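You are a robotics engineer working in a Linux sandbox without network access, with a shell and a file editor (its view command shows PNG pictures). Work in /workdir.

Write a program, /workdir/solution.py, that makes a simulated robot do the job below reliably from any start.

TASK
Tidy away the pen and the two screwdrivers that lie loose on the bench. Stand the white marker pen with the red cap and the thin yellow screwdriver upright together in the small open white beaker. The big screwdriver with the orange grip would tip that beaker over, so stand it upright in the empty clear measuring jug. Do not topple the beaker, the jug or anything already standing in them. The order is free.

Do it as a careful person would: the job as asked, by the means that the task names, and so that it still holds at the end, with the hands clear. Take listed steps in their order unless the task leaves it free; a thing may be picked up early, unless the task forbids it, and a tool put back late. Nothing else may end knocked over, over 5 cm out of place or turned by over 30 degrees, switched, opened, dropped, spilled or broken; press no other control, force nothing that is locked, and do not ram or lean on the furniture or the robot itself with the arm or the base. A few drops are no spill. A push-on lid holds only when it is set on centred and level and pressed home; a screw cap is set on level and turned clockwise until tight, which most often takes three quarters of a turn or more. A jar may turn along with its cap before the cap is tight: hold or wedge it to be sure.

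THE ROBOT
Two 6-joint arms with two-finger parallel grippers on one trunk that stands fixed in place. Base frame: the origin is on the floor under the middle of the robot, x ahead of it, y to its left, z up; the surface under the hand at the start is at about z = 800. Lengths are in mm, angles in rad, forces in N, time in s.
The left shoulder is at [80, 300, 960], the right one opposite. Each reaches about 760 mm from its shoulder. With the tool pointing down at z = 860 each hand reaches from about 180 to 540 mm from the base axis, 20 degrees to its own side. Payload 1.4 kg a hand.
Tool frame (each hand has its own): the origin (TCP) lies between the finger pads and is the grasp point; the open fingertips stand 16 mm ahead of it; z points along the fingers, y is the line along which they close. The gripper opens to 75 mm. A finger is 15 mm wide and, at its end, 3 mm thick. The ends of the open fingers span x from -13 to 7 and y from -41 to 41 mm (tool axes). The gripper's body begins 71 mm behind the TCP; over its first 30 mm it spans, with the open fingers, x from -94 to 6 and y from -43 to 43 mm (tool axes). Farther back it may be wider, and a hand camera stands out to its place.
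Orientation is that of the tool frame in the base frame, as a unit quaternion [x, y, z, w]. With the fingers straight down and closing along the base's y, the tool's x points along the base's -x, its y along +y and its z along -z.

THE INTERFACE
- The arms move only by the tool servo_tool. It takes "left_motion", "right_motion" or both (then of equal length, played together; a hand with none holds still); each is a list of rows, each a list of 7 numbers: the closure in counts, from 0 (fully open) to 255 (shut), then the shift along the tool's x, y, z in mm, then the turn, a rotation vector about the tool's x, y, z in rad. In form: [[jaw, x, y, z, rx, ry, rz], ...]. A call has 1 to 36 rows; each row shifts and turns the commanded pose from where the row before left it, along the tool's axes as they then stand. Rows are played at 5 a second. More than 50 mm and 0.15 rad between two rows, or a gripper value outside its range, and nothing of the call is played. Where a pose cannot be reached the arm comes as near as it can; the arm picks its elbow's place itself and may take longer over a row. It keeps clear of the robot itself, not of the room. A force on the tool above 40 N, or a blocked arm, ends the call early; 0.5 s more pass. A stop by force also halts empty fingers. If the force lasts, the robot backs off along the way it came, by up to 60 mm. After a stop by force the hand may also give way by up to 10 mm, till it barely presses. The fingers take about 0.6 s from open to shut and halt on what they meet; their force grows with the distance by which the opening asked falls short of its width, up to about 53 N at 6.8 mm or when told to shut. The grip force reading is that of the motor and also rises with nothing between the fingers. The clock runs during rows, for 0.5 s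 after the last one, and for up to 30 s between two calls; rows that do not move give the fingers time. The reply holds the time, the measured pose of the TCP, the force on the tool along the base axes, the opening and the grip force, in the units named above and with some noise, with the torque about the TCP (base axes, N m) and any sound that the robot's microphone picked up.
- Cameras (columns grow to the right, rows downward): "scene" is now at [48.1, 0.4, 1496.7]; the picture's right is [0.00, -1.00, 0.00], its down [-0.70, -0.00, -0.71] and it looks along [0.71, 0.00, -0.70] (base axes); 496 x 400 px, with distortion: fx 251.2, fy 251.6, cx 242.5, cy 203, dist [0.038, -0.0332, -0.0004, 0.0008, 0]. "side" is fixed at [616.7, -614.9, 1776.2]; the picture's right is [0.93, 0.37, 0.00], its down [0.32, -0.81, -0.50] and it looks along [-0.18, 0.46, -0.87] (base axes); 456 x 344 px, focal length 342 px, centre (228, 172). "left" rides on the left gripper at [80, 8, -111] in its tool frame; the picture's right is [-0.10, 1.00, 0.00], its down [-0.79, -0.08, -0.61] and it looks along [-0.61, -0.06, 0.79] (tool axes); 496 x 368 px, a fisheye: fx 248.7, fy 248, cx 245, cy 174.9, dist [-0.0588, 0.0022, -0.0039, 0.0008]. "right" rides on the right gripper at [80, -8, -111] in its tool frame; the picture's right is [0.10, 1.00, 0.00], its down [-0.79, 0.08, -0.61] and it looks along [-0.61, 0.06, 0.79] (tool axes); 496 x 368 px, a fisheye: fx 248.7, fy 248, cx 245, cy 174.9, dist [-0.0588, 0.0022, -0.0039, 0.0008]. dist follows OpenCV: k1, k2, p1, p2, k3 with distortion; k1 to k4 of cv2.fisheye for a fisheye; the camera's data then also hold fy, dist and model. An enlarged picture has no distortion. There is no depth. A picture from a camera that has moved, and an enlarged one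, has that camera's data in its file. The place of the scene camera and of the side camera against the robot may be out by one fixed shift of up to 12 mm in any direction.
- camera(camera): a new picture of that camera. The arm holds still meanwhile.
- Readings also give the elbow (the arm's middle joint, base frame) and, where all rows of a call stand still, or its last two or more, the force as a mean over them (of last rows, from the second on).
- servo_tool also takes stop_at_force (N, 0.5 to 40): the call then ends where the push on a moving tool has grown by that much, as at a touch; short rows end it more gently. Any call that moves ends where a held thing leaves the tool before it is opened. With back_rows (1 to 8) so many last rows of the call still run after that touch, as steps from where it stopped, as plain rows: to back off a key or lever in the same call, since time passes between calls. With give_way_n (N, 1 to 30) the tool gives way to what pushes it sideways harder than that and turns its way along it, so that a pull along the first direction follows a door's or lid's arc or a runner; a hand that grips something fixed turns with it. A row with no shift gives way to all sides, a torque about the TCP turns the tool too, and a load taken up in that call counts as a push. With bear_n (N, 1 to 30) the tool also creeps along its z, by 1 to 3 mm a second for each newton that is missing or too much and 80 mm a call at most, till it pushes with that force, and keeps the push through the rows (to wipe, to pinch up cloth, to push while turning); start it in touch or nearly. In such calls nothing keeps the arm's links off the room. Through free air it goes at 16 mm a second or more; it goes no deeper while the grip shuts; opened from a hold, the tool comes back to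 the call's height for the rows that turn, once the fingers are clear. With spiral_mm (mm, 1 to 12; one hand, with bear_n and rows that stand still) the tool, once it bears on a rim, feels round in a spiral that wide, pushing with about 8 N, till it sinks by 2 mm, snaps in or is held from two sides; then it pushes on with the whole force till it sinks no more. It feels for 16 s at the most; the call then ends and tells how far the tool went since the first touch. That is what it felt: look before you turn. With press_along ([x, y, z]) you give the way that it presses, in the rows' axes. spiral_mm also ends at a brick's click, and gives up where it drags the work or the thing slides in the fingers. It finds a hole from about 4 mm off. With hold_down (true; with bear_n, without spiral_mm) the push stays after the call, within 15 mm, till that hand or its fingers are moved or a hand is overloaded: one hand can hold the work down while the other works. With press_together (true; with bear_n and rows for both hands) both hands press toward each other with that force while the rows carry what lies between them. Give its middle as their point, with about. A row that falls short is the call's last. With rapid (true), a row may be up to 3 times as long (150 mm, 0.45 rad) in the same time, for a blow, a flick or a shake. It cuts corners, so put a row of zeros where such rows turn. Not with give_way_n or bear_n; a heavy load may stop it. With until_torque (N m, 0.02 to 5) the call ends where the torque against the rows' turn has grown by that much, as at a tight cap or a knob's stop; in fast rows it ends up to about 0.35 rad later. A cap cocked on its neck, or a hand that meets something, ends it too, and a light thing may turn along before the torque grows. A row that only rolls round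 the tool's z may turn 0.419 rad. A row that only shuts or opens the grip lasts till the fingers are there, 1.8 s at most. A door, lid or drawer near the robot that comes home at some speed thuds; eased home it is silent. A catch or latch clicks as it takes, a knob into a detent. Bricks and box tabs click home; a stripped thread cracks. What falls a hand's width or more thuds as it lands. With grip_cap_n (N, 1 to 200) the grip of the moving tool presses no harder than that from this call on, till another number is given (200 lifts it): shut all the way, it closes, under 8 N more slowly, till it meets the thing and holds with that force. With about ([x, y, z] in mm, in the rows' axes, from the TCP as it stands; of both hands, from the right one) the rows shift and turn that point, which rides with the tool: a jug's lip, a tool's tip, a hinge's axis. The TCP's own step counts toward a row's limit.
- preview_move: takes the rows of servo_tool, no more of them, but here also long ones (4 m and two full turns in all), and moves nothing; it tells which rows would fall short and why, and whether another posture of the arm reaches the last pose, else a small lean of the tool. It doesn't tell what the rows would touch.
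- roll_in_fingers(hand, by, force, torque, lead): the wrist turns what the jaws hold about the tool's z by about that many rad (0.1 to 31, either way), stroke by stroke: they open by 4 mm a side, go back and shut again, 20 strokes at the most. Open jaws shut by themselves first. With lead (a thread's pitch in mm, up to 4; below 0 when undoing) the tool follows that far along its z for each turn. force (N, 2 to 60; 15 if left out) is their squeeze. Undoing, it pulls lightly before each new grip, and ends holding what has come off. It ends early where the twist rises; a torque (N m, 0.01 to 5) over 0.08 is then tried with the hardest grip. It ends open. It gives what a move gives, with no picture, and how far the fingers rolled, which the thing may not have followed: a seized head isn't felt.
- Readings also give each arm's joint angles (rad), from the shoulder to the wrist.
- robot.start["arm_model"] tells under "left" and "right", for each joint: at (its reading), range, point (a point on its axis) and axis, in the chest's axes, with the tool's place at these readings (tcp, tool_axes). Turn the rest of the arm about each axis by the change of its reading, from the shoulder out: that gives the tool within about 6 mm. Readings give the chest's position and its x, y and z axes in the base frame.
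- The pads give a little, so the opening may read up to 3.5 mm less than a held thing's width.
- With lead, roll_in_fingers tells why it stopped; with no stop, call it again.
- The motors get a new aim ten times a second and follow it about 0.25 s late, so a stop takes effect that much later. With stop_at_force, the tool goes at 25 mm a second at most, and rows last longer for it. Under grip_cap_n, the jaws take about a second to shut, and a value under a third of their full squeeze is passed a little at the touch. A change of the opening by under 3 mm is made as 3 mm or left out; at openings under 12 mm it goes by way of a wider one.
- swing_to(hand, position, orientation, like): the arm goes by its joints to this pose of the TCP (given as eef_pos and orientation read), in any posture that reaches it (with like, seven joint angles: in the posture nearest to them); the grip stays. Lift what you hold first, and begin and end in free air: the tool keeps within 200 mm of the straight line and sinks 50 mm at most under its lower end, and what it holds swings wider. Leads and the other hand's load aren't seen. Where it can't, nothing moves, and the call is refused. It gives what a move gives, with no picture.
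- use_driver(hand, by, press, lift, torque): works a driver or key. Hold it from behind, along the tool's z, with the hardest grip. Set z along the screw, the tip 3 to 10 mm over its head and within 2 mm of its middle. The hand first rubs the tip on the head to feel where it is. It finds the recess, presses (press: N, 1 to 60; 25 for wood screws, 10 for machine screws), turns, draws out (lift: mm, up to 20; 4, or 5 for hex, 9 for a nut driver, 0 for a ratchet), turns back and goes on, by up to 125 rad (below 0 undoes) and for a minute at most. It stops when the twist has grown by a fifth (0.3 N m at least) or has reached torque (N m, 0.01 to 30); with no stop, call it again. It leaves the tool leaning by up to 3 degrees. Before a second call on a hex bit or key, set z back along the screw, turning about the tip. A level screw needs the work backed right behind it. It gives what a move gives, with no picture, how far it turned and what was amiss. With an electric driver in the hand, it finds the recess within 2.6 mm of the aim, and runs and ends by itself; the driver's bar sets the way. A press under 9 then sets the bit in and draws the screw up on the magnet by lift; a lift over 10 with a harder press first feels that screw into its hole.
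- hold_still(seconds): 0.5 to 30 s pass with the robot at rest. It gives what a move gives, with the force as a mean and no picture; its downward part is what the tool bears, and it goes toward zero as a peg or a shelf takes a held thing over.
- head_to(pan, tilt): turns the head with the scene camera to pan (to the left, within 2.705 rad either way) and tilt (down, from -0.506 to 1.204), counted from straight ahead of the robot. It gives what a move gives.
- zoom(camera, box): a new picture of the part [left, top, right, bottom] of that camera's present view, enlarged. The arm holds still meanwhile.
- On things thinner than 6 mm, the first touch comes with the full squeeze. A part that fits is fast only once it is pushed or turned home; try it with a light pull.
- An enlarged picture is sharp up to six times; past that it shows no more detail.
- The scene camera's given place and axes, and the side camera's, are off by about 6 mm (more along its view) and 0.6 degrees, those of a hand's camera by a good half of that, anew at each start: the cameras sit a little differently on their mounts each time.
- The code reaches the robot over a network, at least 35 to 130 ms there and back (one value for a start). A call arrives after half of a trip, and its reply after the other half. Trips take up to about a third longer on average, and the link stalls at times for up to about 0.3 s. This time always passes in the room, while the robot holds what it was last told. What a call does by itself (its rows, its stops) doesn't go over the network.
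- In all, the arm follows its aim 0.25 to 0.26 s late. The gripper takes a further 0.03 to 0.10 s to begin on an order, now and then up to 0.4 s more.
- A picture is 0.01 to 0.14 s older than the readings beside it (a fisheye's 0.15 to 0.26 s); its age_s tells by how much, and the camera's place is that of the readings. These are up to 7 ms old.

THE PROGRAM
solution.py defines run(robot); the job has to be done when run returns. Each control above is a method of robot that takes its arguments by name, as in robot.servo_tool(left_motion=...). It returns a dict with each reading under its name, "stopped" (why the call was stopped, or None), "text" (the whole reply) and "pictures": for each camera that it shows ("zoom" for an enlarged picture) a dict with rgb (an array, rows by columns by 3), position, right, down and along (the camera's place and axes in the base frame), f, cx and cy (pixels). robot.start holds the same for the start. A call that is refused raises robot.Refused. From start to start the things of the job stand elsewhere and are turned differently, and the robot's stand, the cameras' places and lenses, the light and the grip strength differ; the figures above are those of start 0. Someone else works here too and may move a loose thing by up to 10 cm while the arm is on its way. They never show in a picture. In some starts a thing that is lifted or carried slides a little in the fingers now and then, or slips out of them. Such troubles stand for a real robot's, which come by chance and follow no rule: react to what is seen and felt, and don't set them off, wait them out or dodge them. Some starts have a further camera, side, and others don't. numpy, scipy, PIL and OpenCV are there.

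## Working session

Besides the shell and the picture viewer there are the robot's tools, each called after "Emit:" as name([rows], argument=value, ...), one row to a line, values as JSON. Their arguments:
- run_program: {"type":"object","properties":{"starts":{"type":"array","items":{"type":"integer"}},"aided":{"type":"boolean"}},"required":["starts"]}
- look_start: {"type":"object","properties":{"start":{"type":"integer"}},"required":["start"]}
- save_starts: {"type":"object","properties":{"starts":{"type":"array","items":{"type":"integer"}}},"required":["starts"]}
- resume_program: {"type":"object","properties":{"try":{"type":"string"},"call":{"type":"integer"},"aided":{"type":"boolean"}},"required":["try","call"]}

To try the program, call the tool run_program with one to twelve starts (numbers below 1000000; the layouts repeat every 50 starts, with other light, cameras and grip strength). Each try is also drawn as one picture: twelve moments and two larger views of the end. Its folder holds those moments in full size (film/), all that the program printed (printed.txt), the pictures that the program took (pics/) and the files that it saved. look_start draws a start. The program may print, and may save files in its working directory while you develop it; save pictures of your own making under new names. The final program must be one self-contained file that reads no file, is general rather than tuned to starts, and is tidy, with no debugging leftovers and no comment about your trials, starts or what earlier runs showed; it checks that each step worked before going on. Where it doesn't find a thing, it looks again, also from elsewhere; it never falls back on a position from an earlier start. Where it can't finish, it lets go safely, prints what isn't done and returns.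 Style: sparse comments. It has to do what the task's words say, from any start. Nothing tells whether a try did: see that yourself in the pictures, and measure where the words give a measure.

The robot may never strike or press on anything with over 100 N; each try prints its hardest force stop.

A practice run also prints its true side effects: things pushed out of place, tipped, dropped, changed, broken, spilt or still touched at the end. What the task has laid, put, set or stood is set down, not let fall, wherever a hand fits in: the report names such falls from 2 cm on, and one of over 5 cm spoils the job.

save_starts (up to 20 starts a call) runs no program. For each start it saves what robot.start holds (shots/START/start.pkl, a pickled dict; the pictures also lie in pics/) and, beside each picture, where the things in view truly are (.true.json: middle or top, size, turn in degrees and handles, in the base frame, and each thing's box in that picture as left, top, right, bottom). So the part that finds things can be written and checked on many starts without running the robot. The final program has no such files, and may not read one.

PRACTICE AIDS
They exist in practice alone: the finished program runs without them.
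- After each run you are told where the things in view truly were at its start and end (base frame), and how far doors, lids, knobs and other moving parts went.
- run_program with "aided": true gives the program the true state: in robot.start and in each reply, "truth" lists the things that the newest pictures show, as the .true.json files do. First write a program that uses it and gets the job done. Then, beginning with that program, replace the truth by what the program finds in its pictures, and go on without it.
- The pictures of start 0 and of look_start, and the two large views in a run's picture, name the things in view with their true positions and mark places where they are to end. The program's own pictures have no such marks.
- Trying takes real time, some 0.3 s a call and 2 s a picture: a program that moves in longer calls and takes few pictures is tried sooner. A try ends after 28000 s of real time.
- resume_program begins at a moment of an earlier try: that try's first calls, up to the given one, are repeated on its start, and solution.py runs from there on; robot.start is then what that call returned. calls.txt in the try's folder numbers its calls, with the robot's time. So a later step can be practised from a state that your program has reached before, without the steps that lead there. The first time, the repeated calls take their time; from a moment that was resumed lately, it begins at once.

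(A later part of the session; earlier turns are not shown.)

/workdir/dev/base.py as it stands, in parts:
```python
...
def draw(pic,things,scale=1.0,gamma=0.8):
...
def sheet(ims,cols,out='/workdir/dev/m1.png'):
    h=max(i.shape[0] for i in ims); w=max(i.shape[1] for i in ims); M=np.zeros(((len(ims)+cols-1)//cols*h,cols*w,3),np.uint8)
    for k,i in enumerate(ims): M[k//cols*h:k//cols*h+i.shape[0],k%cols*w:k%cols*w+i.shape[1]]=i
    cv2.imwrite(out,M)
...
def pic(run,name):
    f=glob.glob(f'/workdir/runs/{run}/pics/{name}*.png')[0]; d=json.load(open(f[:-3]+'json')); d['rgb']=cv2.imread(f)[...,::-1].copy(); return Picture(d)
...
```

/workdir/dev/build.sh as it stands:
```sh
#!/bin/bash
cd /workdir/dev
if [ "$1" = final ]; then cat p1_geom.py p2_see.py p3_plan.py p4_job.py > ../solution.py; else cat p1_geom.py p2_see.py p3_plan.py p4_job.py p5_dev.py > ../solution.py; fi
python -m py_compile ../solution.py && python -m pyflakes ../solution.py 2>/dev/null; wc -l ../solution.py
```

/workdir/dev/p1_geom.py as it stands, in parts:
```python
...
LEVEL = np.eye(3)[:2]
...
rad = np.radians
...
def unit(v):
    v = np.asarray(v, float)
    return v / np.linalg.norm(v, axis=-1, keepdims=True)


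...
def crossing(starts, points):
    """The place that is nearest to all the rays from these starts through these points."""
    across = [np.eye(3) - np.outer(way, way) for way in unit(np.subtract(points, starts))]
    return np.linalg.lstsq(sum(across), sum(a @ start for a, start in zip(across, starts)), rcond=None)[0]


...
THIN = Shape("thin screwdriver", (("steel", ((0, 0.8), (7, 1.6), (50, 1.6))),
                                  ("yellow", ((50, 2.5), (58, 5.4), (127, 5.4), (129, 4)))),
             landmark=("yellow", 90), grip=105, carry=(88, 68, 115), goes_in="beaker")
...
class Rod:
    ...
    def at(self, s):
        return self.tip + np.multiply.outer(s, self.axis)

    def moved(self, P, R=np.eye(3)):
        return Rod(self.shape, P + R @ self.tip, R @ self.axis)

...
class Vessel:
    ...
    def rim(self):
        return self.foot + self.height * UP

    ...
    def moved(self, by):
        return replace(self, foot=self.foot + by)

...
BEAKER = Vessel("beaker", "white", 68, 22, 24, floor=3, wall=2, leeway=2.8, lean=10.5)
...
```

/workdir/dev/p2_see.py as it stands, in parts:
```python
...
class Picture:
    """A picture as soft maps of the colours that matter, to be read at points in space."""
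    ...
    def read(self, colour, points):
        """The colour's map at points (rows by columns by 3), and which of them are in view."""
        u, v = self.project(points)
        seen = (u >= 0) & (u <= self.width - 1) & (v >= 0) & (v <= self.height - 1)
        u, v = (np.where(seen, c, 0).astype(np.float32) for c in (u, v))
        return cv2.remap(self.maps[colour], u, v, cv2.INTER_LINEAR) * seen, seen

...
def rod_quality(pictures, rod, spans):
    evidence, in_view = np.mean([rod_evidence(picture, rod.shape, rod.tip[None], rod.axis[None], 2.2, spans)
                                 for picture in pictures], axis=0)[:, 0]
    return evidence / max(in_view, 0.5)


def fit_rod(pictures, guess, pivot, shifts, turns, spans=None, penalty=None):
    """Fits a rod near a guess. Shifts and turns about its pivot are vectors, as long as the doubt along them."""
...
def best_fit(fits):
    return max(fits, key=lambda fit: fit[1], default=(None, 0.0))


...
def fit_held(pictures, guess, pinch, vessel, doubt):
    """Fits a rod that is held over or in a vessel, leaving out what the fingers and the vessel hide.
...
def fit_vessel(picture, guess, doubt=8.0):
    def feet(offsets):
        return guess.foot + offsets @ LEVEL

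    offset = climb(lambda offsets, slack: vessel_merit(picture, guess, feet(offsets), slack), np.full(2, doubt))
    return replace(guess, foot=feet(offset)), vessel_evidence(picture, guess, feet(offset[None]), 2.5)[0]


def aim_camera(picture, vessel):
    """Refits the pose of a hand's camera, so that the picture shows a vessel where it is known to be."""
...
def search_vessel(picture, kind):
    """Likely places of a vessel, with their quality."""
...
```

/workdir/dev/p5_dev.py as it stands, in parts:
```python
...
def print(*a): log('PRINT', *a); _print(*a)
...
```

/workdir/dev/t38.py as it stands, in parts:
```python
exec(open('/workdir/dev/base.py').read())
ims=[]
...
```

Emit:
run_program(starts=[42,43,44,45,46,47,48,49])

```text
start 42: the program ran to its end; ended at 483 s after 438 calls; force stops 0; side effects: none; picture: runs/032_start42/film.png
truly, at the start (base frame, mm): marker pen middle [483.0, 276.0, 809.0], turned 11.0 degrees; concentrate beaker middle [477.0, -10.0, 834.0], turned -89.0 degrees; precision driver middle [457.0, 147.0, 805.0], turned 12.0 degrees; cross screwdriver middle [395.0, -498.0, 815.0], turned 166.0 degrees; measuring jug middle [392.0, -161.0, 872.0], turned -97.0 degrees; probe lead middle [572.0, -245.0, 815.0]; meter probe middle [572.0, -388.0, 805.0], turned -90.0 degrees; multimeter dial middle [627.0, -250.0, 839.0], turned to 0.0 degrees (shut 0.0, open 120.0); meter probe middle [602.0, -388.0, 805.0], turned -90.0 degrees; multimeter middle [639.0, -250.0, 820.0], turned -90.0 degrees; probe lead middle [643.0, -349.0, 809.0]; servo motor middle [595.0, 335.0, 813.0], turned -55.0 degrees; lithium cell middle [630.0, -480.0, 812.0], turned -90.0 degrees; test motor disc middle [730.0, -385.0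, 846.0], turned to -0.0 degrees (shut 0.0, open 360.0); vice screw middle [620.0, 401.0, 822.0], turned to 0.0 degrees (shut 0.0, open 1800.0); six volt test motor middle [730.0, -385.0, 820.0], turned -90.0 degrees
truly, at the end (base frame, mm): marker pen middle [477.0, -24.0, 872.0], turned -103.0 degrees; concentrate beaker middle [478.0, -11.0, 834.0], turned -89.0 degrees; precision driver middle [489.0, -6.0, 863.0], turned -174.0 degrees; cross screwdriver middle [422.0, -129.0, 906.0], turned -152.0 degrees; measuring jug middle [392.0, -161.0, 872.0], turned -97.0 degrees; screen cloth middle [427.0, 803.0, 801.0], its own corners [[311.0, 912.0, 801.0], [317.0, 694.0, 802.0], [537.0, 699.0, 801.0], [531.0, 917.0, 801.0]], 100% lying open
truly, parts that move: multimeter dial turns from 0 (shut) to 120 (open) degrees: 0 at the start, 0 to 0 on the way, 0 at the end; test motor disc turns from 0 (shut) to 360 (open) degrees: -0 at the start, -0 to -0 on the way, -0 at the end; vice screw turns from 0 (shut) to 1800 (open) degrees: 0 at the start, 0 to 0 on the way, 0 at the end; vice jaw slides from 0 (shut) to 30 (open) mm: 0 at the start, 0 to 0 on the way, 0 at the end; left robot wheel turns from 0 (shut) to 360 (open) degrees: -0 at the start, -0 to -0 on the way, -0 at the end; robot power switch slides from 0 (shut) to 8 (open) mm: -0 at the start, -0 to -0 on the way, -0 at the end
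Done: the pen and the thin screwdriver stand in the beaker, the big screwdriver in the jug.

start 43: the program ran to its end; ended at 478 s after 451 calls; force stops 0; side effects: none; picture: runs/032_start43/film.png
truly, at the start (base frame, mm): marker pen middle [499.0, 220.0, 809.0], turned -120.0 degrees; concentrate beaker middle [462.0, 89.0, 834.0], turned -131.0 degrees; precision driver middle [376.0, 281.0, 805.0], turned -89.0 degrees; cross screwdriver middle [482.0, -311.0, 815.0], turned 26.0 degrees; measuring jug middle [448.0, -84.0, 872.0], turned -6.0 degrees; meter probe middle [622.0, -338.0, 805.0], turned -90.0 degrees; probe lead middle [622.0, -195.0, 815.0]; meter probe middle [652.0, -338.0, 805.0], turned -90.0 degrees; servo motor middle [645.0, 385.0, 813.0], turned -55.0 degrees; multimeter dial middle [677.0, -200.0, 839.0], turned to 0.0 degrees (shut 0.0, open 120.0); probe lead middle [693.0, -299.0, 809.0]; multimeter middle [689.0, -200.0, 820.0], turned -90.0 degrees; lithium cell middle [680.0, -430.0, 812.0], turned -90.0 degrees; vice screw middle [670.0, 451.0, 822.0], turned to 0.0 degrees (shut 0.0, open 1800.0); lithium cell middle [680.0, -464.0, 812.0], turned -90.0 degrees; cell tray middle [680.0, -465.0, 805.0], turned -90.0 degrees
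truly, at the end (base frame, mm): marker pen middle [476.0, 79.0, 871.0], turned 131.0 degrees; concentrate beaker middle [466.0, 87.0, 834.0], turned -131.0 degrees; precision driver middle [251.0, 18.0, 51.0], turned -9.0 degrees; cross screwdriver middle [456.0, -65.0, 905.0], turned -159.0 degrees; measuring jug middle [448.0, -84.0, 872.0], turned -6.0 degrees; screen cloth middle [477.0, 853.0, 801.0], its own corners [[361.0, 962.0, 801.0], [367.0, 744.0, 802.0], [587.0, 749.0, 801.0], [581.0, 967.0, 801.0]], 100% lying open
truly, parts that move: multimeter dial turns from 0 (shut) to 120 (open) degrees: 0 at the start, 0 to 0 on the way, 0 at the end; vice screw turns from 0 (shut) to 1800 (open) degrees: 0 at the start, 0 to 0 on the way, 0 at the end; test motor disc turns from 0 (shut) to 360 (open) degrees: -0 at the start, -0 to -0 on the way, -0 at the end; left robot wheel turns from 0 (shut) to 360 (open) degrees: -0 at the start, -0 to -0 on the way, -0 at the end; vice jaw slides from 0 (shut) to 30 (open) mm: 0 at the start, 0 to 0 on the way, 0 at the end; robot power switch slides from 0 (shut) to 8 (open) mm: -0 at the start, -0 to -0 on the way, -0 at the end
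Not done: the thin screwdriver is not seen standing in the beaker.

start 44: the program ran to its end; ended at 406 s after 358 calls; force stops 0; side effects: none; picture: runs/032_start44/film.png
truly, at the start (base frame, mm): marker pen middle [586.0, 291.0, 809.0], turned -137.0 degrees; concentrate beaker middle [515.0, 106.0, 834.0], turned 9.0 degrees; precision driver middle [486.0, 326.0, 805.0], turned -97.0 degrees; cross screwdriver middle [517.0, -370.0, 815.0], turned 84.0 degrees; measuring jug middle [537.0, -76.0, 872.0], turned -4.0 degrees; meter probe middle [672.0, -288.0, 805.0], turned -90.0 degrees; meter probe middle [702.0, -288.0, 805.0], turned -90.0 degrees; probe lead middle [672.0, -145.0, 815.0]; servo motor middle [695.0, 435.0, 813.0], turned -55.0 degrees; lithium cell middle [730.0, -380.0, 812.0], turned -90.0 degrees; probe lead middle [743.0, -249.0, 809.0]; lithium cell middle [730.0, -414.0, 812.0], turned -90.0 degrees; cell tray middle [730.0, -415.0, 805.0], turned -90.0 degrees; multimeter dial middle [727.0, -150.0, 839.0], turned to 0.0 degrees (shut 0.0, open 120.0); lithium cell middle [730.0, -448.0, 812.0], turned -90.0 degrees; multimeter middle [739.0, -150.0, 820.0], turned -90.0 degrees
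truly, at the end (base frame, mm): marker pen middle [519.0, 90.0, 871.0], turned -118.0 degrees; concentrate beaker middle [519.0, 104.0, 834.0], turned 10.0 degrees; precision driver middle [530.0, 108.0, 863.0], turned 179.0 degrees; cross screwdriver middle [552.0, -72.0, 906.0], turned -178.0 degrees; measuring jug middle [537.0, -76.0, 872.0], turned -4.0 degrees
truly, parts that move: multimeter dial turns from 0 (shut) to 120 (open) degrees: 0 at the start, 0 to 0 on the way, 0 at the end; left robot wheel turns from 0 (shut) to 360 (open) degrees: -0 at the start, -0 to -0 on the way, -0 at the end; vice screw turns from 0 (shut) to 1800 (open) degrees: 0 at the start, 0 to 0 on the way, 0 at the end; vice jaw slides from 0 (shut) to 30 (open) mm: 0 at the start, 0 to 0 on the way, 0 at the end; robot power switch slides from 0 (shut) to 8 (open) mm: -0 at the start, -0 to -0 on the way, -0 at the end; charge button slides from 0 (shut) to 3 (open) mm: -0 at the start, -0 to -0 on the way, -0 at the end
Setback: the marker pen is not where it was.
Done: the pen and the thin screwdriver stand in the beaker, the big screwdriver in the jug.

start 45: the program ran to its end; ended at 186 s after 194 calls; force stops 0; side effects: none; picture: runs/032_start45/film.png
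truly, at the start (base frame, mm): marker pen middle [688.0, 286.0, 809.0], turned -88.0 degrees; concentrate beaker middle [693.0, 106.0, 834.0], turned 1.0 degrees; precision driver middle [531.0, 286.0, 805.0], turned 33.0 degrees; cross screwdriver middle [564.0, -337.0, 815.0], turned 159.0 degrees; measuring jug middle [520.0, 41.0, 872.0], turned -86.0 degrees; meter probe middle [722.0, -238.0, 805.0], turned -90.0 degrees; meter probe middle [752.0, -238.0, 805.0], turned -90.0 degrees; probe lead middle [722.0, -95.0, 815.0]; lithium cell middle [780.0, -330.0, 812.0], turned -90.0 degrees; lithium cell middle [780.0, -364.0, 812.0], turned -90.0 degrees; cell tray middle [780.0, -365.0, 805.0], turned -90.0 degrees; servo motor middle [745.0, 485.0, 813.0], turned -55.0 degrees; lithium cell middle [780.0, -398.0, 812.0], turned -90.0 degrees; board brush middle [770.0, -465.0, 817.0], turned -10.0 degrees; probe lead middle [793.0, -199.0, 809.0]; multimeter dial middle [777.0, -100.0, 839.0], turned to 0.0 degrees (shut 0.0, open 120.0)
truly, at the end (base frame, mm): marker pen middle [688.0, 286.0, 809.0], turned -88.0 degrees; concentrate beaker middle [693.0, 106.0, 834.0], turned 1.0 degrees; precision driver middle [531.0, 286.0, 805.0], turned 33.0 degrees; cross screwdriver middle [549.0, 56.0, 906.0], turned -175.0 degrees; measuring jug middle [520.0, 41.0, 872.0], turned -86.0 degrees
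truly, parts that move: multimeter dial turns from 0 (shut) to 120 (open) degrees: 0 at the start, 0 to 0 on the way, 0 at the end
Setback: no way to take hold of the marker pen.
Setback: no way to take hold of the marker pen.
Setback: no way to take hold of the marker pen.
Setback: no way to take hold of the marker pen.
Setback: no way to take hold of the marker pen.
Setback: no way to take hold of the marker pen.
Not done: the marker pen is not seen standing in the beaker.
Not done: the thin screwdriver is not seen standing in the beaker.

start 46: the program ran to its end; ended at 411 s after 426 calls; force stops 0; side effects: none; picture: runs/032_start46/film.png
truly, at the start (base frame, mm): marker pen middle [622.0, 321.0, 809.0], turned 112.0 degrees; concentrate beaker middle [645.0, 46.0, 834.0], turned 174.0 degrees; precision driver middle [511.0, 150.0, 805.0], turned -20.0 degrees; cross screwdriver middle [522.0, -497.0, 815.0], turned 116.0 degrees; measuring jug middle [514.0, -193.0, 872.0], turned -173.0 degrees; servo motor middle [695.0, 335.0, 813.0], turned -55.0 degrees; vice screw middle [720.0, 401.0, 822.0], turned to 0.0 degrees (shut 0.0, open 1800.0); vice jaw middle [720.0, 443.0, 826.0], slid to 0.0 (shut 0.0, open 30.0); board vice middle [720.0, 470.0, 820.0], turned -90.0 degrees; relay middle [765.0, 335.0, 809.0], turned -80.0 degrees; probe lead middle [672.0, -245.0, 815.0]; meter probe middle [672.0, -388.0, 805.0], turned -90.0 degrees; meter probe middle [702.0, -388.0, 805.0], turned -90.0 degrees; left robot wheel middle [803.0, 206.0, 822.0], turned to -0.0 degrees (shut 0.0, open 360.0); multimeter dial middle [727.0, -250.0, 839.0], turned to 0.0 degrees (shut 0.0, open 120.0); multimeter middle [739.0, -250.0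, 820.0], turned -90.0 degrees
truly, at the end (base frame, mm): marker pen middle [648.0, 31.0, 871.0], turned -113.0 degrees; concentrate beaker middle [650.0, 44.0, 834.0], turned 173.0 degrees; precision driver middle [659.0, 51.0, 863.0], turned -159.0 degrees; cross screwdriver middle [537.0, -209.0, 901.0], turned 100.0 degrees; measuring jug middle [514.0, -193.0, 872.0], turned -173.0 degrees; screen cloth middle [527.0, 803.0, 801.0], its own corners [[411.0, 912.0, 801.0], [417.0, 694.0, 802.0], [637.0, 699.0, 801.0], [631.0, 917.0, 801.0]], 100% lying open
truly, parts that move: vice screw turns from 0 (shut) to 1800 (open) degrees: 0 at the start, 0 to 0 on the way, 0 at the end; vice jaw slides from 0 (shut) to 30 (open) mm: 0 at the start, 0 to 0 on the way, 0 at the end; left robot wheel turns from 0 (shut) to 360 (open) degrees: -0 at the start, -0 to -0 on the way, -0 at the end; multimeter dial turns from 0 (shut) to 120 (open) degrees: 0 at the start, 0 to 0 on the way, 0 at the end; test motor disc turns from 0 (shut) to 360 (open) degrees: -0 at the start, -0 to -0 on the way, -0 at the end
Done: the pen and the thin screwdriver stand in the beaker, the big screwdriver in the jug.

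start 47: the program ran to its end; ended at 335 s after 316 calls; force stops 0; side effects: none; picture: runs/032_start47/film.png
truly, at the start (base frame, mm): marker pen middle [572.0, 371.0, 809.0], turned 144.0 degrees; concentrate beaker middle [615.0, 58.0, 834.0], turned 117.0 degrees; precision driver middle [537.0, 190.0, 805.0], turned -69.0 degrees; cross screwdriver middle [466.0, -242.0, 815.0], turned 128.0 degrees; measuring jug middle [472.0, -12.0, 872.0], turned 0.0 degrees; meter probe middle [672.0, -288.0, 805.0], turned -90.0 degrees; meter probe middle [702.0, -288.0, 805.0], turned -90.0 degrees; probe lead middle [672.0, -145.0, 815.0]; lithium cell middle [730.0, -380.0, 812.0], turned -90.0 degrees; probe lead middle [743.0, -249.0, 809.0]; lithium cell middle [730.0, -414.0, 812.0], turned -90.0 degrees; cell tray middle [730.0, -415.0, 805.0], turned -90.0 degrees; multimeter dial middle [727.0, -150.0, 839.0], turned to 0.0 degrees (shut 0.0, open 120.0); lithium cell middle [730.0, -448.0, 812.0], turned -90.0 degrees; multimeter middle [739.0, -150.0, 820.0], turned -90.0 degrees; board brush middle [720.0, -515.0, 817.0], turned -10.0 degrees
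truly, at the end (base frame, mm): marker pen middle [621.0, 43.0, 872.0], turned -80.0 degrees; concentrate beaker middle [617.0, 56.0, 834.0], turned 117.0 degrees; precision driver middle [629.0, 59.0, 863.0], turned 178.0 degrees; cross screwdriver middle [488.0, -12.0, 905.0], turned 179.0 degrees; measuring jug middle [472.0, -12.0, 872.0], turned 0.0 degrees
truly, parts that move: multimeter dial turns from 0 (shut) to 120 (open) degrees: 0 at the start, 0 to 0 on the way, 0 at the end; vice screw turns from 0 (shut) to 1800 (open) degrees: 0 at the start, 0 to 0 on the way, 0 at the end; vice jaw slides from 0 (shut) to 30 (open) mm: 0 at the start, 0 to 0 on the way, 0 at the end; left robot wheel turns from 0 (shut) to 360 (open) degrees: -0 at the start, -0 to -0 on the way, -0 at the end; robot power switch slides from 0 (shut) to 8 (open) mm: -0 at the start, -0 to -0 on the way, -0 at the end; test motor disc turns from 0 (shut) to 360 (open) degrees: -0 at the start, -0 to -0 on the way, -0 at the end
Setback: the left arm was held up: stopped in row 2 (left hand): the held thing left the tool; the commanded pose is now the measured one.
Done: the pen and the thin screwdriver stand in the beaker, the big screwdriver in the jug.

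start 48: the program ran to its end; ended at 374 s after 357 calls; force stops 0; side effects: none; picture: runs/032_start48/film.png
truly, at the start (base frame, mm): marker pen middle [508.0, 147.0, 809.0], turned -117.0 degrees; concentrate beaker middle [415.0, 92.0, 834.0], turned 113.0 degrees; precision driver middle [355.0, 145.0, 805.0], turned -87.0 degrees; cross screwdriver middle [371.0, -397.0, 815.0], turned 142.0 degrees; measuring jug middle [481.0, -69.0, 872.0], turned 96.0 degrees; meter probe middle [572.0, -288.0, 805.0], turned -90.0 degrees; meter probe middle [602.0, -288.0, 805.0], turned -90.0 degrees; probe lead middle [572.0, -145.0, 815.0]; servo motor middle [595.0, 435.0, 813.0], turned -55.0 degrees; lithium cell middle [630.0, -380.0, 812.0], turned -90.0 degrees; probe lead middle [643.0, -249.0, 809.0]; lithium cell middle [630.0, -414.0, 812.0], turned -90.0 degrees; cell tray middle [630.0, -415.0, 805.0], turned -90.0 degrees; multimeter dial middle [627.0, -150.0, 839.0], turned to 0.0 degrees (shut 0.0, open 120.0); lithium cell middle [630.0, -448.0, 812.0], turned -90.0 degrees; multimeter middle [639.0, -150.0, 820.0], turned -90.0 degrees
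truly, at the end (base frame, mm): marker pen middle [434.0, 76.0, 872.0], turned 114.0 degrees; concentrate beaker middle [425.0, 85.0, 834.0], turned 112.0 degrees; precision driver middle [432.0, 95.0, 863.0], turned -145.0 degrees; cross screwdriver middle [510.0, -73.0, 905.0], turned -138.0 degrees; measuring jug middle [481.0, -69.0, 872.0], turned 96.0 degrees; screen cloth middle [427.0, 903.0, 801.0], its own corners [[311.0, 1012.0, 801.0], [317.0, 794.0, 802.0], [537.0, 799.0, 801.0], [531.0, 1017.0, 801.0]], 100% lying open
truly, parts that move: multimeter dial turns from 0 (shut) to 120 (open) degrees: 0 at the start, 0 to 0 on the way, 0 at the end; left robot wheel turns from 0 (shut) to 360 (open) degrees: -0 at the start, -0 to -0 on the way, -0 at the end; vice screw turns from 0 (shut) to 1800 (open) degrees: 0 at the start, 0 to 0 on the way, 0 at the end; vice jaw slides from 0 (shut) to 30 (open) mm: 0 at the start, 0 to 0 on the way, 0 at the end; test motor disc turns from 0 (shut) to 360 (open) degrees: -0 at the start, -0 to -0 on the way, -0 at the end
Setback: the thin screwdriver is not where it was.
Done: the pen and the thin screwdriver stand in the beaker, the big screwdriver in the jug.

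start 49: the program ran to its end; ended at 396 s after 369 calls; force stops 0; side effects: none; picture: runs/032_start49/film.png
truly, at the start (base frame, mm): marker pen middle [542.0, 352.0, 809.0], turned -90.0 degrees; concentrate beaker middle [491.0, 42.0, 834.0], turned 85.0 degrees; precision driver middle [461.0, 141.0, 805.0], turned -2.0 degrees; cross screwdriver middle [420.0, -448.0, 815.0], turned -120.0 degrees; measuring jug middle [446.0, -120.0, 872.0], turned -163.0 degrees; meter probe middle [622.0, -338.0, 805.0], turned -90.0 degrees; probe lead middle [622.0, -195.0, 815.0]; meter probe middle [652.0, -338.0, 805.0], turned -90.0 degrees; multimeter dial middle [677.0, -200.0, 839.0], turned to 0.0 degrees (shut 0.0, open 120.0); probe lead middle [693.0, -299.0, 809.0]; multimeter middle [689.0, -200.0, 820.0], turned -90.0 degrees; lithium cell middle [680.0, -430.0, 812.0], turned -90.0 degrees; lithium cell middle [680.0, -464.0, 812.0], turned -90.0 degrees; cell tray middle [680.0, -465.0, 805.0], turned -90.0 degrees; vice jaw middle [670.0, 493.0, 826.0], slid to 0.0 (shut 0.0, open 30.0); board vice middle [670.0, 520.0, 820.0], turned -90.0 degrees
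truly, at the end (base frame, mm): marker pen middle [489.0, 29.0, 871.0], turned -90.0 degrees; concentrate beaker middle [491.0, 42.0, 834.0], turned 85.0 degrees; precision driver middle [479.0, 43.0, 863.0], turned 17.0 degrees; cross screwdriver middle [484.0, -125.0, 904.0], turned 150.0 degrees; measuring jug middle [446.0, -120.0, 872.0], turned -163.0 degrees; screen cloth middle [477.0, 853.0, 801.0], its own corners [[361.0, 962.0, 801.0], [367.0, 744.0, 802.0], [587.0, 749.0, 801.0], [581.0, 967.0, 801.0]], 100% lying open
truly, parts that move: multimeter dial turns from 0 (shut) to 120 (open) degrees: 0 at the start, 0 to 0 on the way, 0 at the end; vice jaw slides from 0 (shut) to 30 (open) mm: 0 at the start, 0 to 0 on the way, 0 at the end; test motor disc turns from 0 (shut) to 360 (open) degrees: -0 at the start, -0 to -0 on the way, -0 at the end; vice screw turns from 0 (shut) to 1800 (open) degrees: 0 at the start, 0 to 0 on the way, 0 at the end; left robot wheel turns from 0 (shut) to 360 (open) degrees: -0 at the start, -0 to -0 on the way, -0 at the end; robot power switch slides from 0 (shut) to 8 (open) mm: -0 at the start, -0 to -0 on the way, -0 at the end
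Done: the pen and the thin screwdriver stand in the beaker, the big screwdriver in the jug.
```

View /workdir/runs/032_start43/film.png

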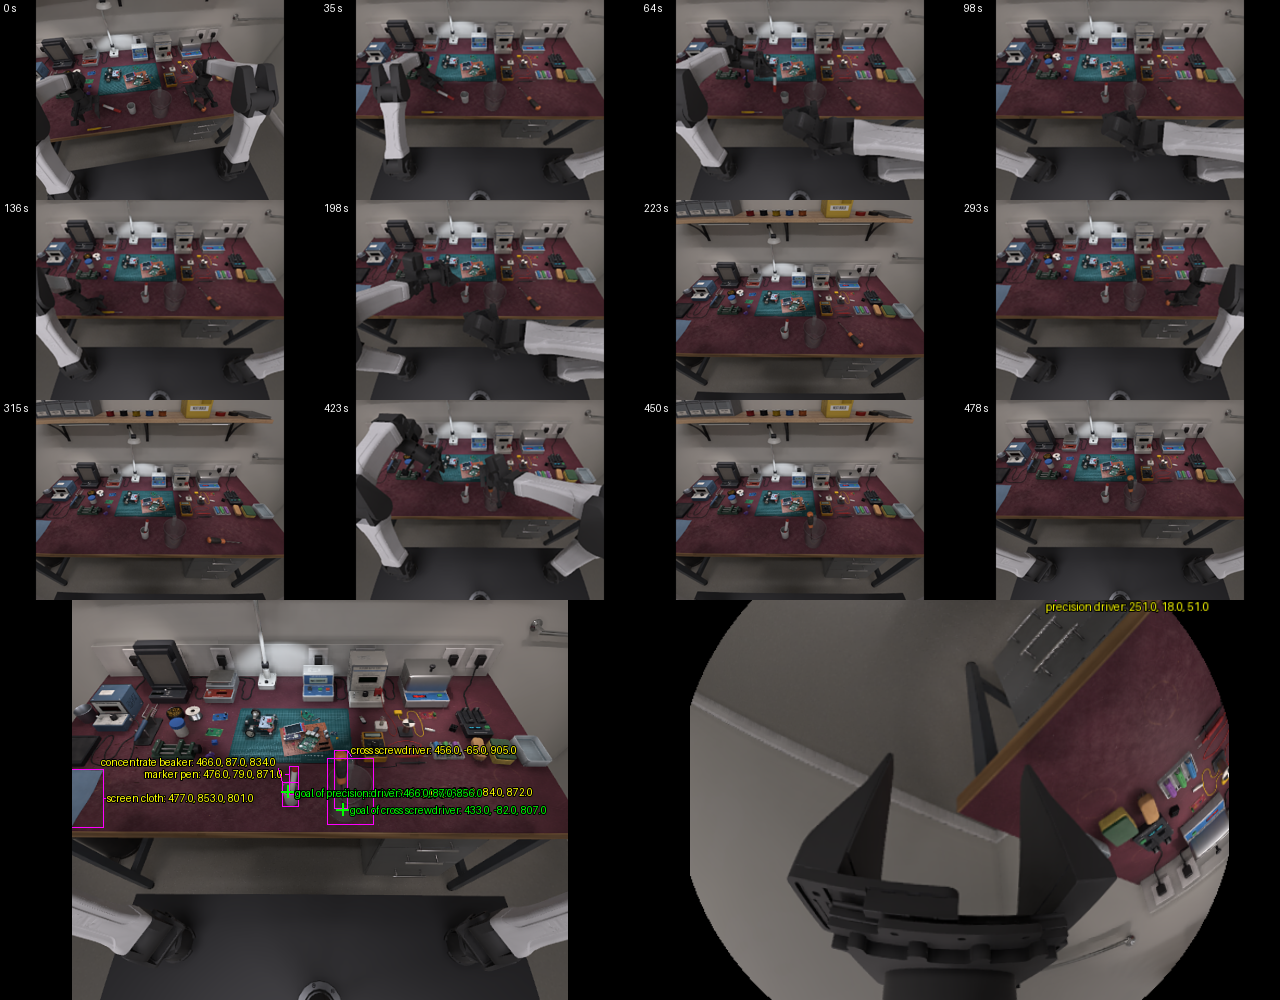

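```bash
cd /workdir/runs/032_start43; ls; wc -l calls.txt; sed -n 1,3p calls.txt | cut -c1-200; ls pics | wc -l; grep -n -i -E "thud|sound|click" calls.txt | head
```

```text
calls.txt
film
film.png
pics
printed.txt
solution.py
451 calls.txt
1 1.4 s servo_tool
2 2.6 s servo_tool
3 6.3 s servo_tool
428
```

```bash
cd /workdir/runs/032_start43; awk '$2>165 && $2<216' calls.txt | awk '{printf "%s:%s:%s ",$1,$2,substr($4,1,4)}'; echo; ls pics/*.png | sed -n 60,112p | xargs -n1 basename | tr '\n' ' '; cat pics/$(ls pics | grep json | sed -n 90p) | head -c 600
```

```text
142:165.2:came 143:165.3:zoom 144:166.6:serv 145:166.7:zoom 146:166.9:came 147:167.0:zoom 148:168.3:serv 149:169.1:serv 150:169.9:serv 151:170.8:serv 152:171.6:serv 153:172.4:serv 154:173.3:serv 155:173.4:zoom 156:173.7:came 157:173.8:zoom 158:175.0:serv 159:175.2:zoom 160:175.4:came 161:175.5:zoom 162:176.8:serv 163:177.6:serv 164:178.4:serv 165:178.6:zoom 166:178.7:came 167:178.9:zoom 168:180.1:serv 169:181.1:serv 170:182.1:serv 171:182.9:serv 172:183.1:zoom 173:183.3:came 174:183.4:zoom 175:184.6:serv 176:185.6:serv 177:185.7:zoom 178:185.9:came 179:186.1:zoom 180:187.1:serv 181:187.9:serv 182:188.8:serv 183:188.9:zoom 184:189.1:came 185:189.2:zoom 186:190.2:serv 187:191.0:serv 188:191.1:zoom 189:191.3:came 190:191.4:zoom 191:192.6:serv 192:193.4:serv 193:195.0:serv 194:197.7:serv 195:204.3:serv 196:207.1:serv 197:213.8:serv 198:213.9:zoom 199:214.1:zoom 200:214.4:zoom 201:214.7:zoom 202:214.9:zoom 203:215.1:zoom 
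158_zoom.png 159_right.png 160_zoom.png 162_zoom.png 163_right.png 164_zoom.png 166_zoom.png 167_right.png 168_zoom.png 177_zoom.png 178_right.png 179_zoom.png 181_zoom.png 182_right.png 183_zoom.png 188_zoom.png 189_right.png 190_zoom.png 195_zoom.png 196_right.png 197_zoom.png 200_zoom.png 201_right.png 202_zoom.png 207_zoom.png 208_right.png 209_zoom.png 212_zoom.png 213_right.png 214_zoom.png 224_zoom.png 225_zoom.png 226_zoom.png 227_zoom.png 228_zoom.png 229_zoom.png 230_zoom.png 232_scene.png 233_zoom.png 234_zoom.png 235_zoom.png 237_scene.png 238_zoom.png 239_zoom.png 240_zoom.png 242_scene.png 243_zoom.png 244_zoom.png 245_zoom.png 246_zoom.png 249_left.png 250_zoom.png 253_left.png {"position": [33.3, 0.0, 1477.7], "right": [0.0006, -1.0, 0.0], "down": [-0.8418, -0.0005, -0.5399], "along": [0.5399, 0.0003, -0.8418], "f": 567.8, "cx": 441.1, "cy": 242.0, "age_s": 0.048}
```

```bash
cd /workdir/dev; ./build.sh
```

```text
1766 ../solution.py
```

Emit:
run_program(starts=[43], aided=true)

```text
start 43: the program ran to its end; ended at 399 s after 372 calls; force stops 0; side effects: none; picture: runs/033_start43/film.png
truly, at the start (base frame, mm): marker pen middle [499.0, 220.0, 809.0], turned -120.0 degrees; concentrate beaker middle [462.0, 89.0, 834.0], turned -131.0 degrees; precision driver middle [376.0, 281.0, 805.0], turned -89.0 degrees; cross screwdriver middle [482.0, -311.0, 815.0], turned 26.0 degrees; measuring jug middle [448.0, -84.0, 872.0], turned -6.0 degrees; meter probe middle [622.0, -338.0, 805.0], turned -90.0 degrees; probe lead middle [622.0, -195.0, 815.0]; meter probe middle [652.0, -338.0, 805.0], turned -90.0 degrees; servo motor middle [645.0, 385.0, 813.0], turned -55.0 degrees; multimeter dial middle [677.0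, -200.0, 839.0], turned to 0.0 degrees (shut 0.0, open 120.0); probe lead middle [693.0, -299.0, 809.0]; multimeter middle [689.0, -200.0, 820.0], turned -90.0 degrees; lithium cell middle [680.0, -430.0, 812.0], turned -90.0 degrees; vice screw middle [670.0, 451.0, 822.0], turned to 0.0 degrees (shut 0.0, open 1800.0); lithium cell middle [680.0, -464.0, 812.0], turned -90.0 degrees; cell tray middle [680.0, -465.0, 805.0], turned -90.0 degrees
truly, at the end (base frame, mm): marker pen middle [466.0, 75.0, 872.0], turned 61.0 degrees; concentrate beaker middle [470.0, 85.0, 834.0], turned -131.0 degrees; precision driver middle [482.0, 84.0, 863.0], turned 152.0 degrees; cross screwdriver middle [457.0, -80.0, 904.0], turned -179.0 degrees; measuring jug middle [448.0, -84.0, 872.0], turned -6.0 degrees; screen cloth middle [477.0, 853.0, 801.0], its own corners [[361.0, 962.0, 801.0], [367.0, 744.0, 802.0], [587.0, 749.0, 801.0], [581.0, 967.0, 801.0]], 100% lying open
truly, parts that move: multimeter dial turns from 0 (shut) to 120 (open) degrees: 0 at the start, 0 to 0 on the way, 0 at the end; vice screw turns from 0 (shut) to 1800 (open) degrees: 0 at the start, 0 to 0 on the way, 0 at the end; test motor disc turns from 0 (shut) to 360 (open) degrees: -0 at the start, -0 to -0 on the way, -0 at the end; left robot wheel turns from 0 (shut) to 360 (open) degrees: -0 at the start, -0 to -0 on the way, -0 at the end; vice jaw slides from 0 (shut) to 30 (open) mm: 0 at the start, 0 to 0 on the way, 0 at the end; robot power switch slides from 0 (shut) to 8 (open) mm: -0 at the start, -0 to -0 on the way, -0 at the end
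Done: the pen and the thin screwdriver stand in the beaker, the big screwdriver in the jug.
```

```bash
cd /workdir/dev; cat > tmp/v.py <<'EOF'
exec(open('/workdir/dev/base.py').read())
ims=[]
for n in sys.argv[3].split(','):
    p=pic(sys.argv[1],n); im=draw(p,[],float(sys.argv[2]),0.6); cv2.putText(im,n,(4,14),0,0.5,(0,255,255),1); ims.append(im)
sheet(ims,4)
EOF
python tmp/v.py 032_start43 0.8 158,160,181,183,188,190,200,202,207,209,212,214
```

```text
(no output)
```

View /workdir/dev/m1.png

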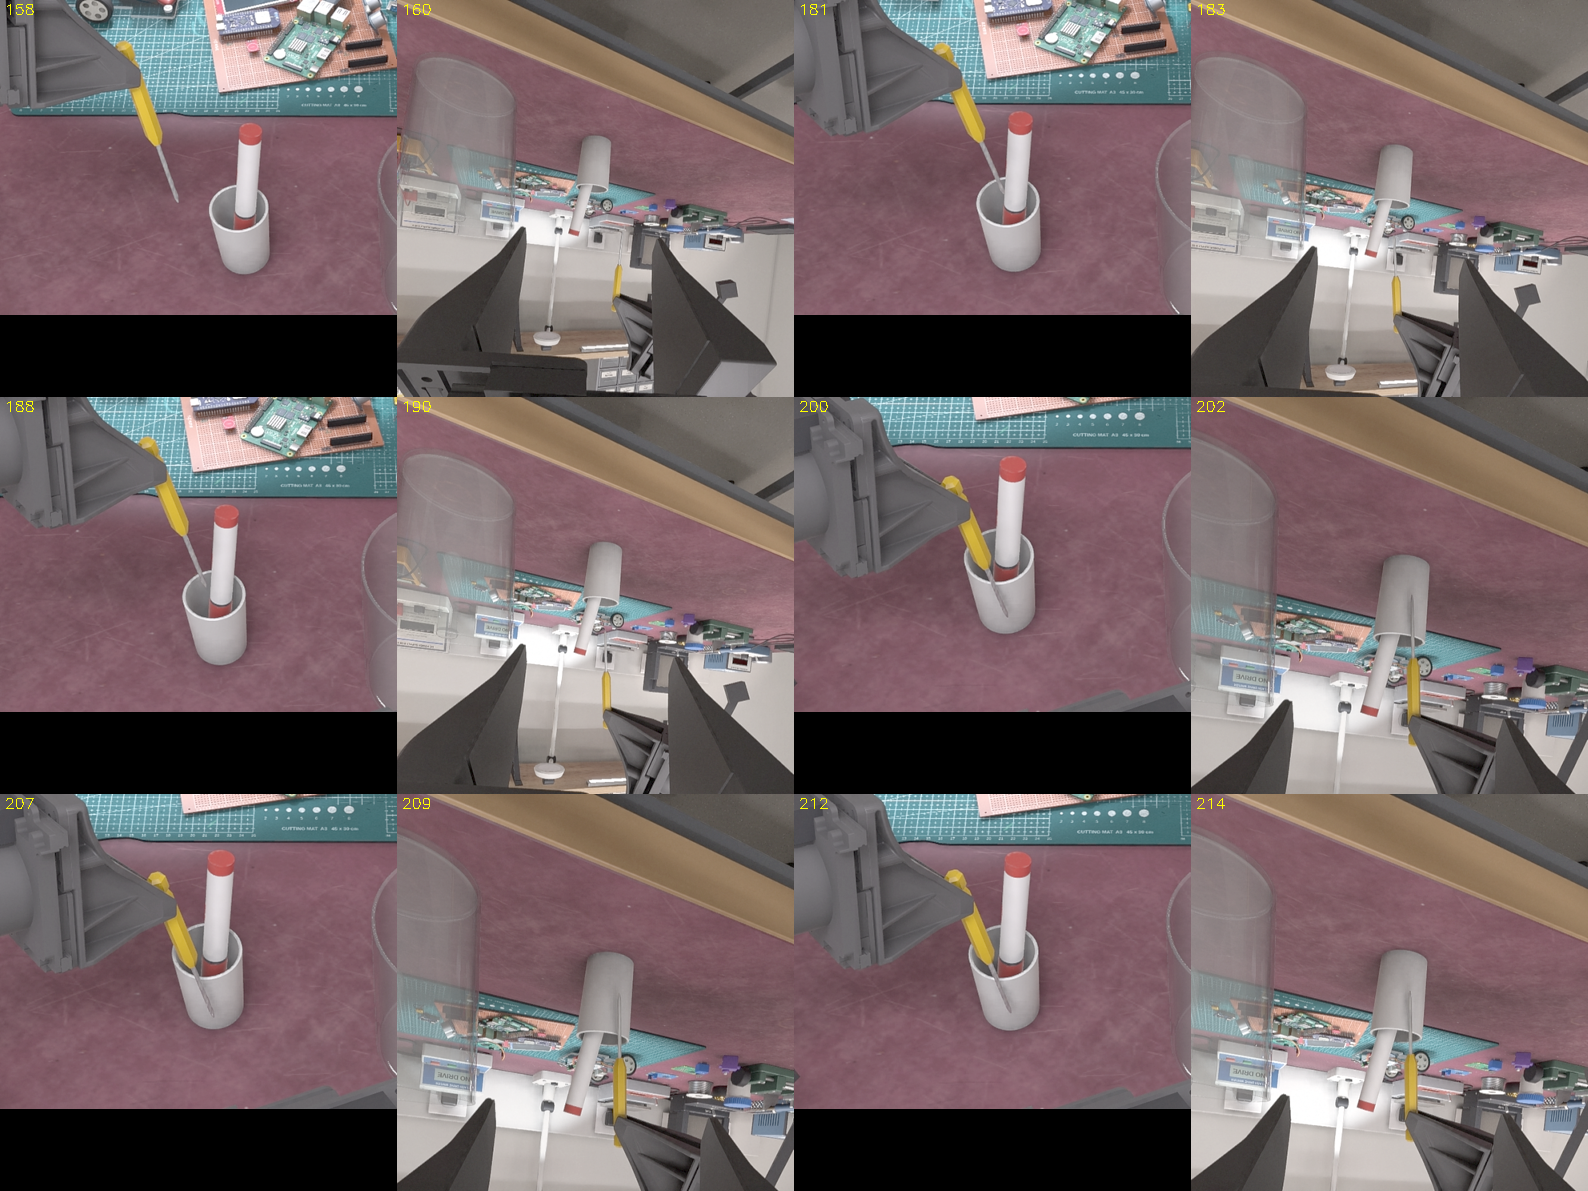

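```bash
cd /workdir/dev; ls ../runs/032_start43/pics/1[345]*.png | xargs -n1 basename | tr '\n' ' '; cat > t39.py <<'EOF'
exec(open('/workdir/dev/base.py').read())
run='032_start43'; ims=[]
for a,b,tip in (('158','160',(-30,45,100)),('162','164',(-20,10,100)),('166','168',(-20,10,100)),('177','179',(-20,10,100)),('181','183',(-20,10,100)),('188','190',(-20,5,90)),('195','197',(-25,0,60)),('212','214',(-30,0,35))):
    A,B=pic(run,a),pic(run,b)
    v,q=best_fit(search_vessel(A,BEAKER)); v,q=fit_vessel(A,v,4)
    for k in range(2):
        sh=(np.array([466,87,800])-v.foot)*k
        A2,B2=Picture(A.data,sh),Picture(B.data); v2=v.moved(sh)
        Bm,qb=aim_camera(B2,v2)
        g=Rod(THIN,v2.foot+tip,unit([0,0.25,1]))
        alone=[fit_rod([p],g,80,22*p.axes[:2],rad(8)*LEVEL,[(50,90),(115,129)]) for p in (A2,Bm)]
        X=crossing([A2.eye,Bm.eye],[r.at(80) for r,_ in alone])
        r,qq=fit_rod([A2,Bm],alone[0][0].moved(X-alone[0][0].at(80)),80,6*np.eye(3),rad(8)*LEVEL,[(0,90),(115,129)])
        if k: print(a,'ves',v.foot,round(q,2),'aim',round(qb,2),np.degrees(Rotation.from_matrix(B2.axes.T@Bm.axes).as_rotvec()),'eye',Bm.eye-v2.foot,'alone',[round(x,2) for _,x in alone],'joint',round(qq,2),r.tip-v2.foot,np.round(r.axis,2).tolist())
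    ims+=[draw(Bm,[v2,r],0.8)]
sheet(ims,4)
EOF
python t39.py
```

```text
140_left.png 144_left.png 145_zoom.png 146_zoom.png 154_right.png 155_zoom.png 157_left.png 158_zoom.png 159_right.png 158 ves [481.9  77.3 800. ] 0.84 aim 0.56 [ 0.8 -0.4  1.1] eye [-348.5 -140.1  172.1] alone [np.float64(0.92), np.float64(0.73)] joint 0.59 [-64.3  30.  146.6] [0.71, 0.29, 0.64]
162 ves [480.6  77.4 800. ] 0.84 aim 0.56 [ 1.4 -0.1  0.8] eye [-349.4 -140.4  172.2] alone [np.float64(0.86), np.float64(0.73)] joint 0.69 [-12.5   5.9 111.2] [0.1, 0.14, 0.99]
166 ves [481.5  77.5 800. ] 0.82 aim 0.55 [ 1.1 -0.3  1. ] eye [-348.7 -140.2  171.9] alone [np.float64(0.87), np.float64(0.73)] joint 0.65 [-22.2   3.3 112.1] [0.1, 0.15, 0.98]
177 ves [481.1  77.4 800. ] 0.87 aim 0.55 [ 0.6 -0.5  1.2] eye [-349.7 -140.7  171.9] alone [np.float64(0.87), np.float64(0.74)] joint 0.53 [-26.4  -2.4 112.1] [0.14, 0.19, 0.97]
181 ves [481.5  76.8 800. ] 0.88 aim 0.56 [1.8 0.  0.7] eye [-349.3 -140.6  171.7] alone [np.float64(0.88), np.float64(0.73)] joint 0.66 [-27.5  -2.3 115.1] [0.15, 0.22, 0.96]
188 ves [481.1  77.3 800. ] 0.85 aim 0.56 [ 0.6 -0.4  1.1] eye [-348.3 -140.2  171.3] alone [np.float64(0.88), np.float64(0.74)] joint 0.61 [-21.3   2.8 110.5] [0.11, 0.16, 0.98]
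195 ves [481.3  77.5 800. ] 0.79 aim 0.58 [ 1.6 -0.   0.8] eye [-349.5 -140.8  171.6] alone [np.float64(0.89), np.float64(0.82)] joint 0.67 [-29.6  -3.   66. ] [0.14, 0.2, 0.97]
212 ves [482.2  77.1 800. ] 0.75 aim 0.55 [ 1.5 -0.1  0.8] eye [-349.3 -140.7  171.2] alone [np.float64(0.89), np.float64(0.84)] joint 0.66 [-32.9  -4.6  40.2] [0.15, 0.19, 0.97]
```

View /workdir/dev/m1.png

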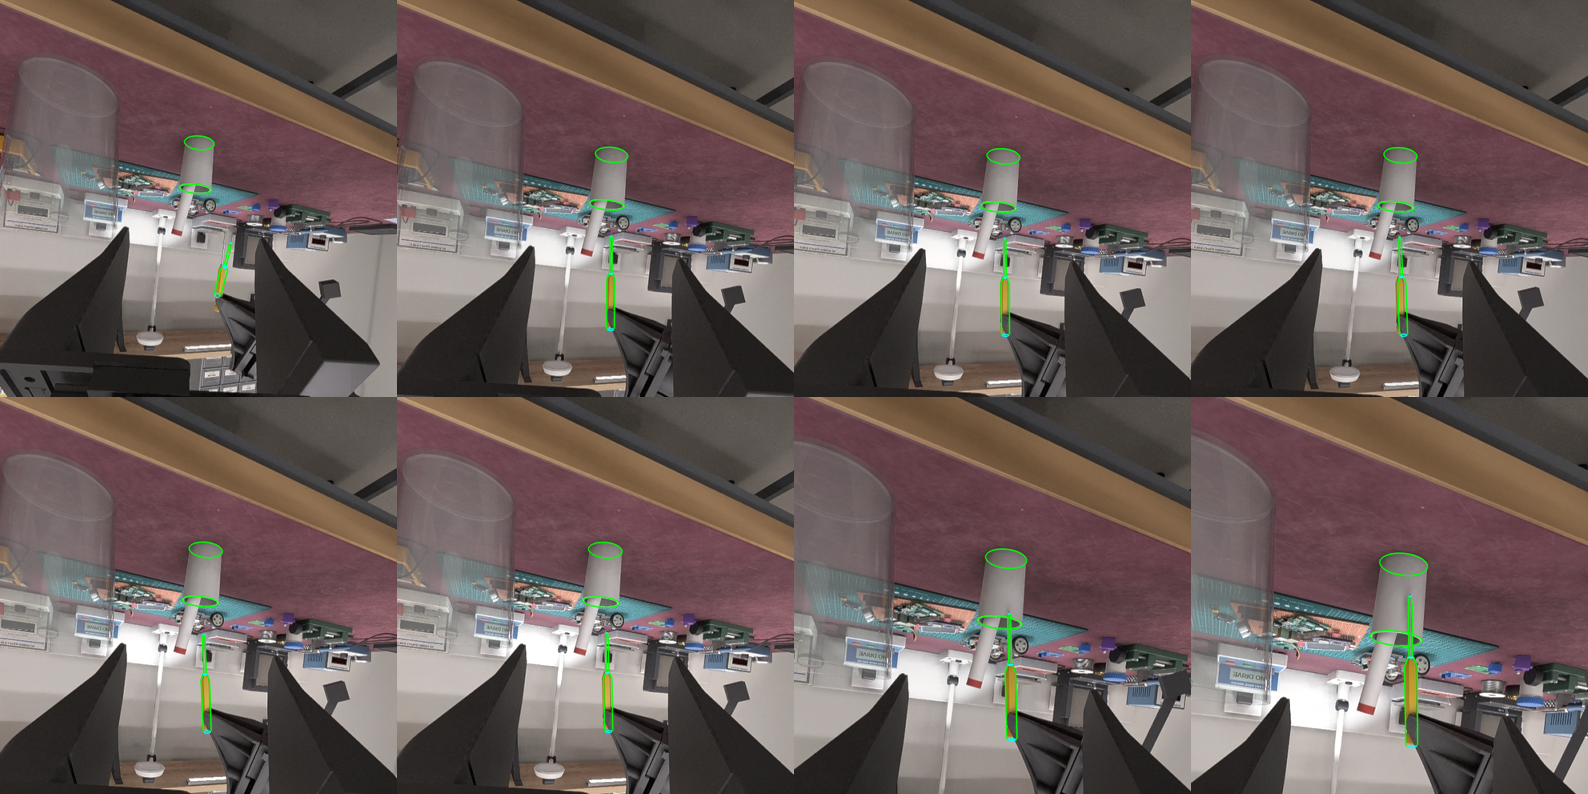

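```bash
cd /workdir/dev; cat > t40.py <<'EOF'
exec(open('/workdir/dev/base.py').read())
run='032_start43'
for a,b,tip,doubt in (('158','160',(-22,44,135),15),('162','164',(-12.5,5.9,111),8),('181','183',(-25,0,113),8),('188','190',(-21,3,110),8),('195','197',(-29.6,-3,66),4),('212','214',(-32.9,-4.6,40),4)):
    A,B=pic(run,a),pic(run,b)
    v,q=best_fit(search_vessel(A,BEAKER)); v,q=fit_vessel(A,v,4)
    sh=(np.array([466,87,800])-v.foot); A=Picture(A.data,sh); v=v.moved(sh); B,_=aim_camera(B,v)
    g=Rod(THIN,v.foot+tip,unit([0.12,0.18,1])); ray=unit(g.at(80)-A.eye)
    for k in (0,15,25,35):
        r,q,n=fit_held([A,B],g.moved(k*ray),105,v,doubt)
        sp=[(v.rim[2]-g.moved(k*ray).tip[2],91),(115,129)]
        print(a,k,round(q,2),n,r.tip-v.foot,[round(float(rod_quality([p],r,sp)),2) for p in (A,B)],end=' | ')
    print()
EOF
python t40.py
```

```text
158 0 0.58 2 [-32.9  39.2 116.8] [0.95, 0.21] | 158 15 0.65 2 [-28.9  40.  111.7] [0.94, 0.36] | 158 25 0.63 2 [-23.1  42.2 108.5] [0.92, 0.34] | 158 35 0.65 2 [-28.5  40.  111.5] [0.94, 0.36] | 
162 0 0.7 2 [-13.    6.  111.1] [0.88, 0.52] | 162 15 0.69 2 [-12.4   6.2 111.1] [0.88, 0.51] | 162 25 0.68 2 [-15.8   4.9 111.7] [0.87, 0.49] | 162 35 0.58 2 [ 4.2  8.4 86.7] [0.88, 0.27] | 
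181 0 0.66 2 [-27.5  -1.9 115.4] [0.83, 0.5] | 181 15 0.67 2 [-26.2  -1.6 114.8] [0.85, 0.5] | 181 25 0.66 2 [-26.6  -1.8 114.8] [0.83, 0.5] | 181 35 0.57 2 [-8.6  1.4 90.8] [0.84, 0.31] | 
188 0 0.61 2 [-21.3   2.7 110.5] [0.84, 0.38] | 188 15 0.59 2 [-22.8   1.4 111.1] [0.84, 0.35] | 188 25 0.58 2 [-4.1  4.9 85.1] [0.85, 0.3] | 188 35 0.58 2 [-4.1  5.1 84.7] [0.85, 0.31] | 
195 0 0.7 2 [-29.3  -2.4  65.2] [0.76, 0.65] | 195 15 0.73 2 [-27.4  -1.3  64.7] [0.78, 0.69] | 195 25 0.74 2 [-27.5  -1.2  64.8] [0.78, 0.69] | 195 35 0.53 2 [-5.7  3.9 36.2] [0.69, 0.36] | 
212 0 0.77 2 [-29.6  -3.4  38.9] [0.83, 0.72] | 212 15 0.81 2 [-29.1  -3.1  38.1] [0.85, 0.77] | 212 25 0.84 2 [-28.8  -2.5  38.1] [0.9, 0.78] | 212 35 0.74 2 [-2.7  4.3  8.5] [0.87, 0.62] | 
```

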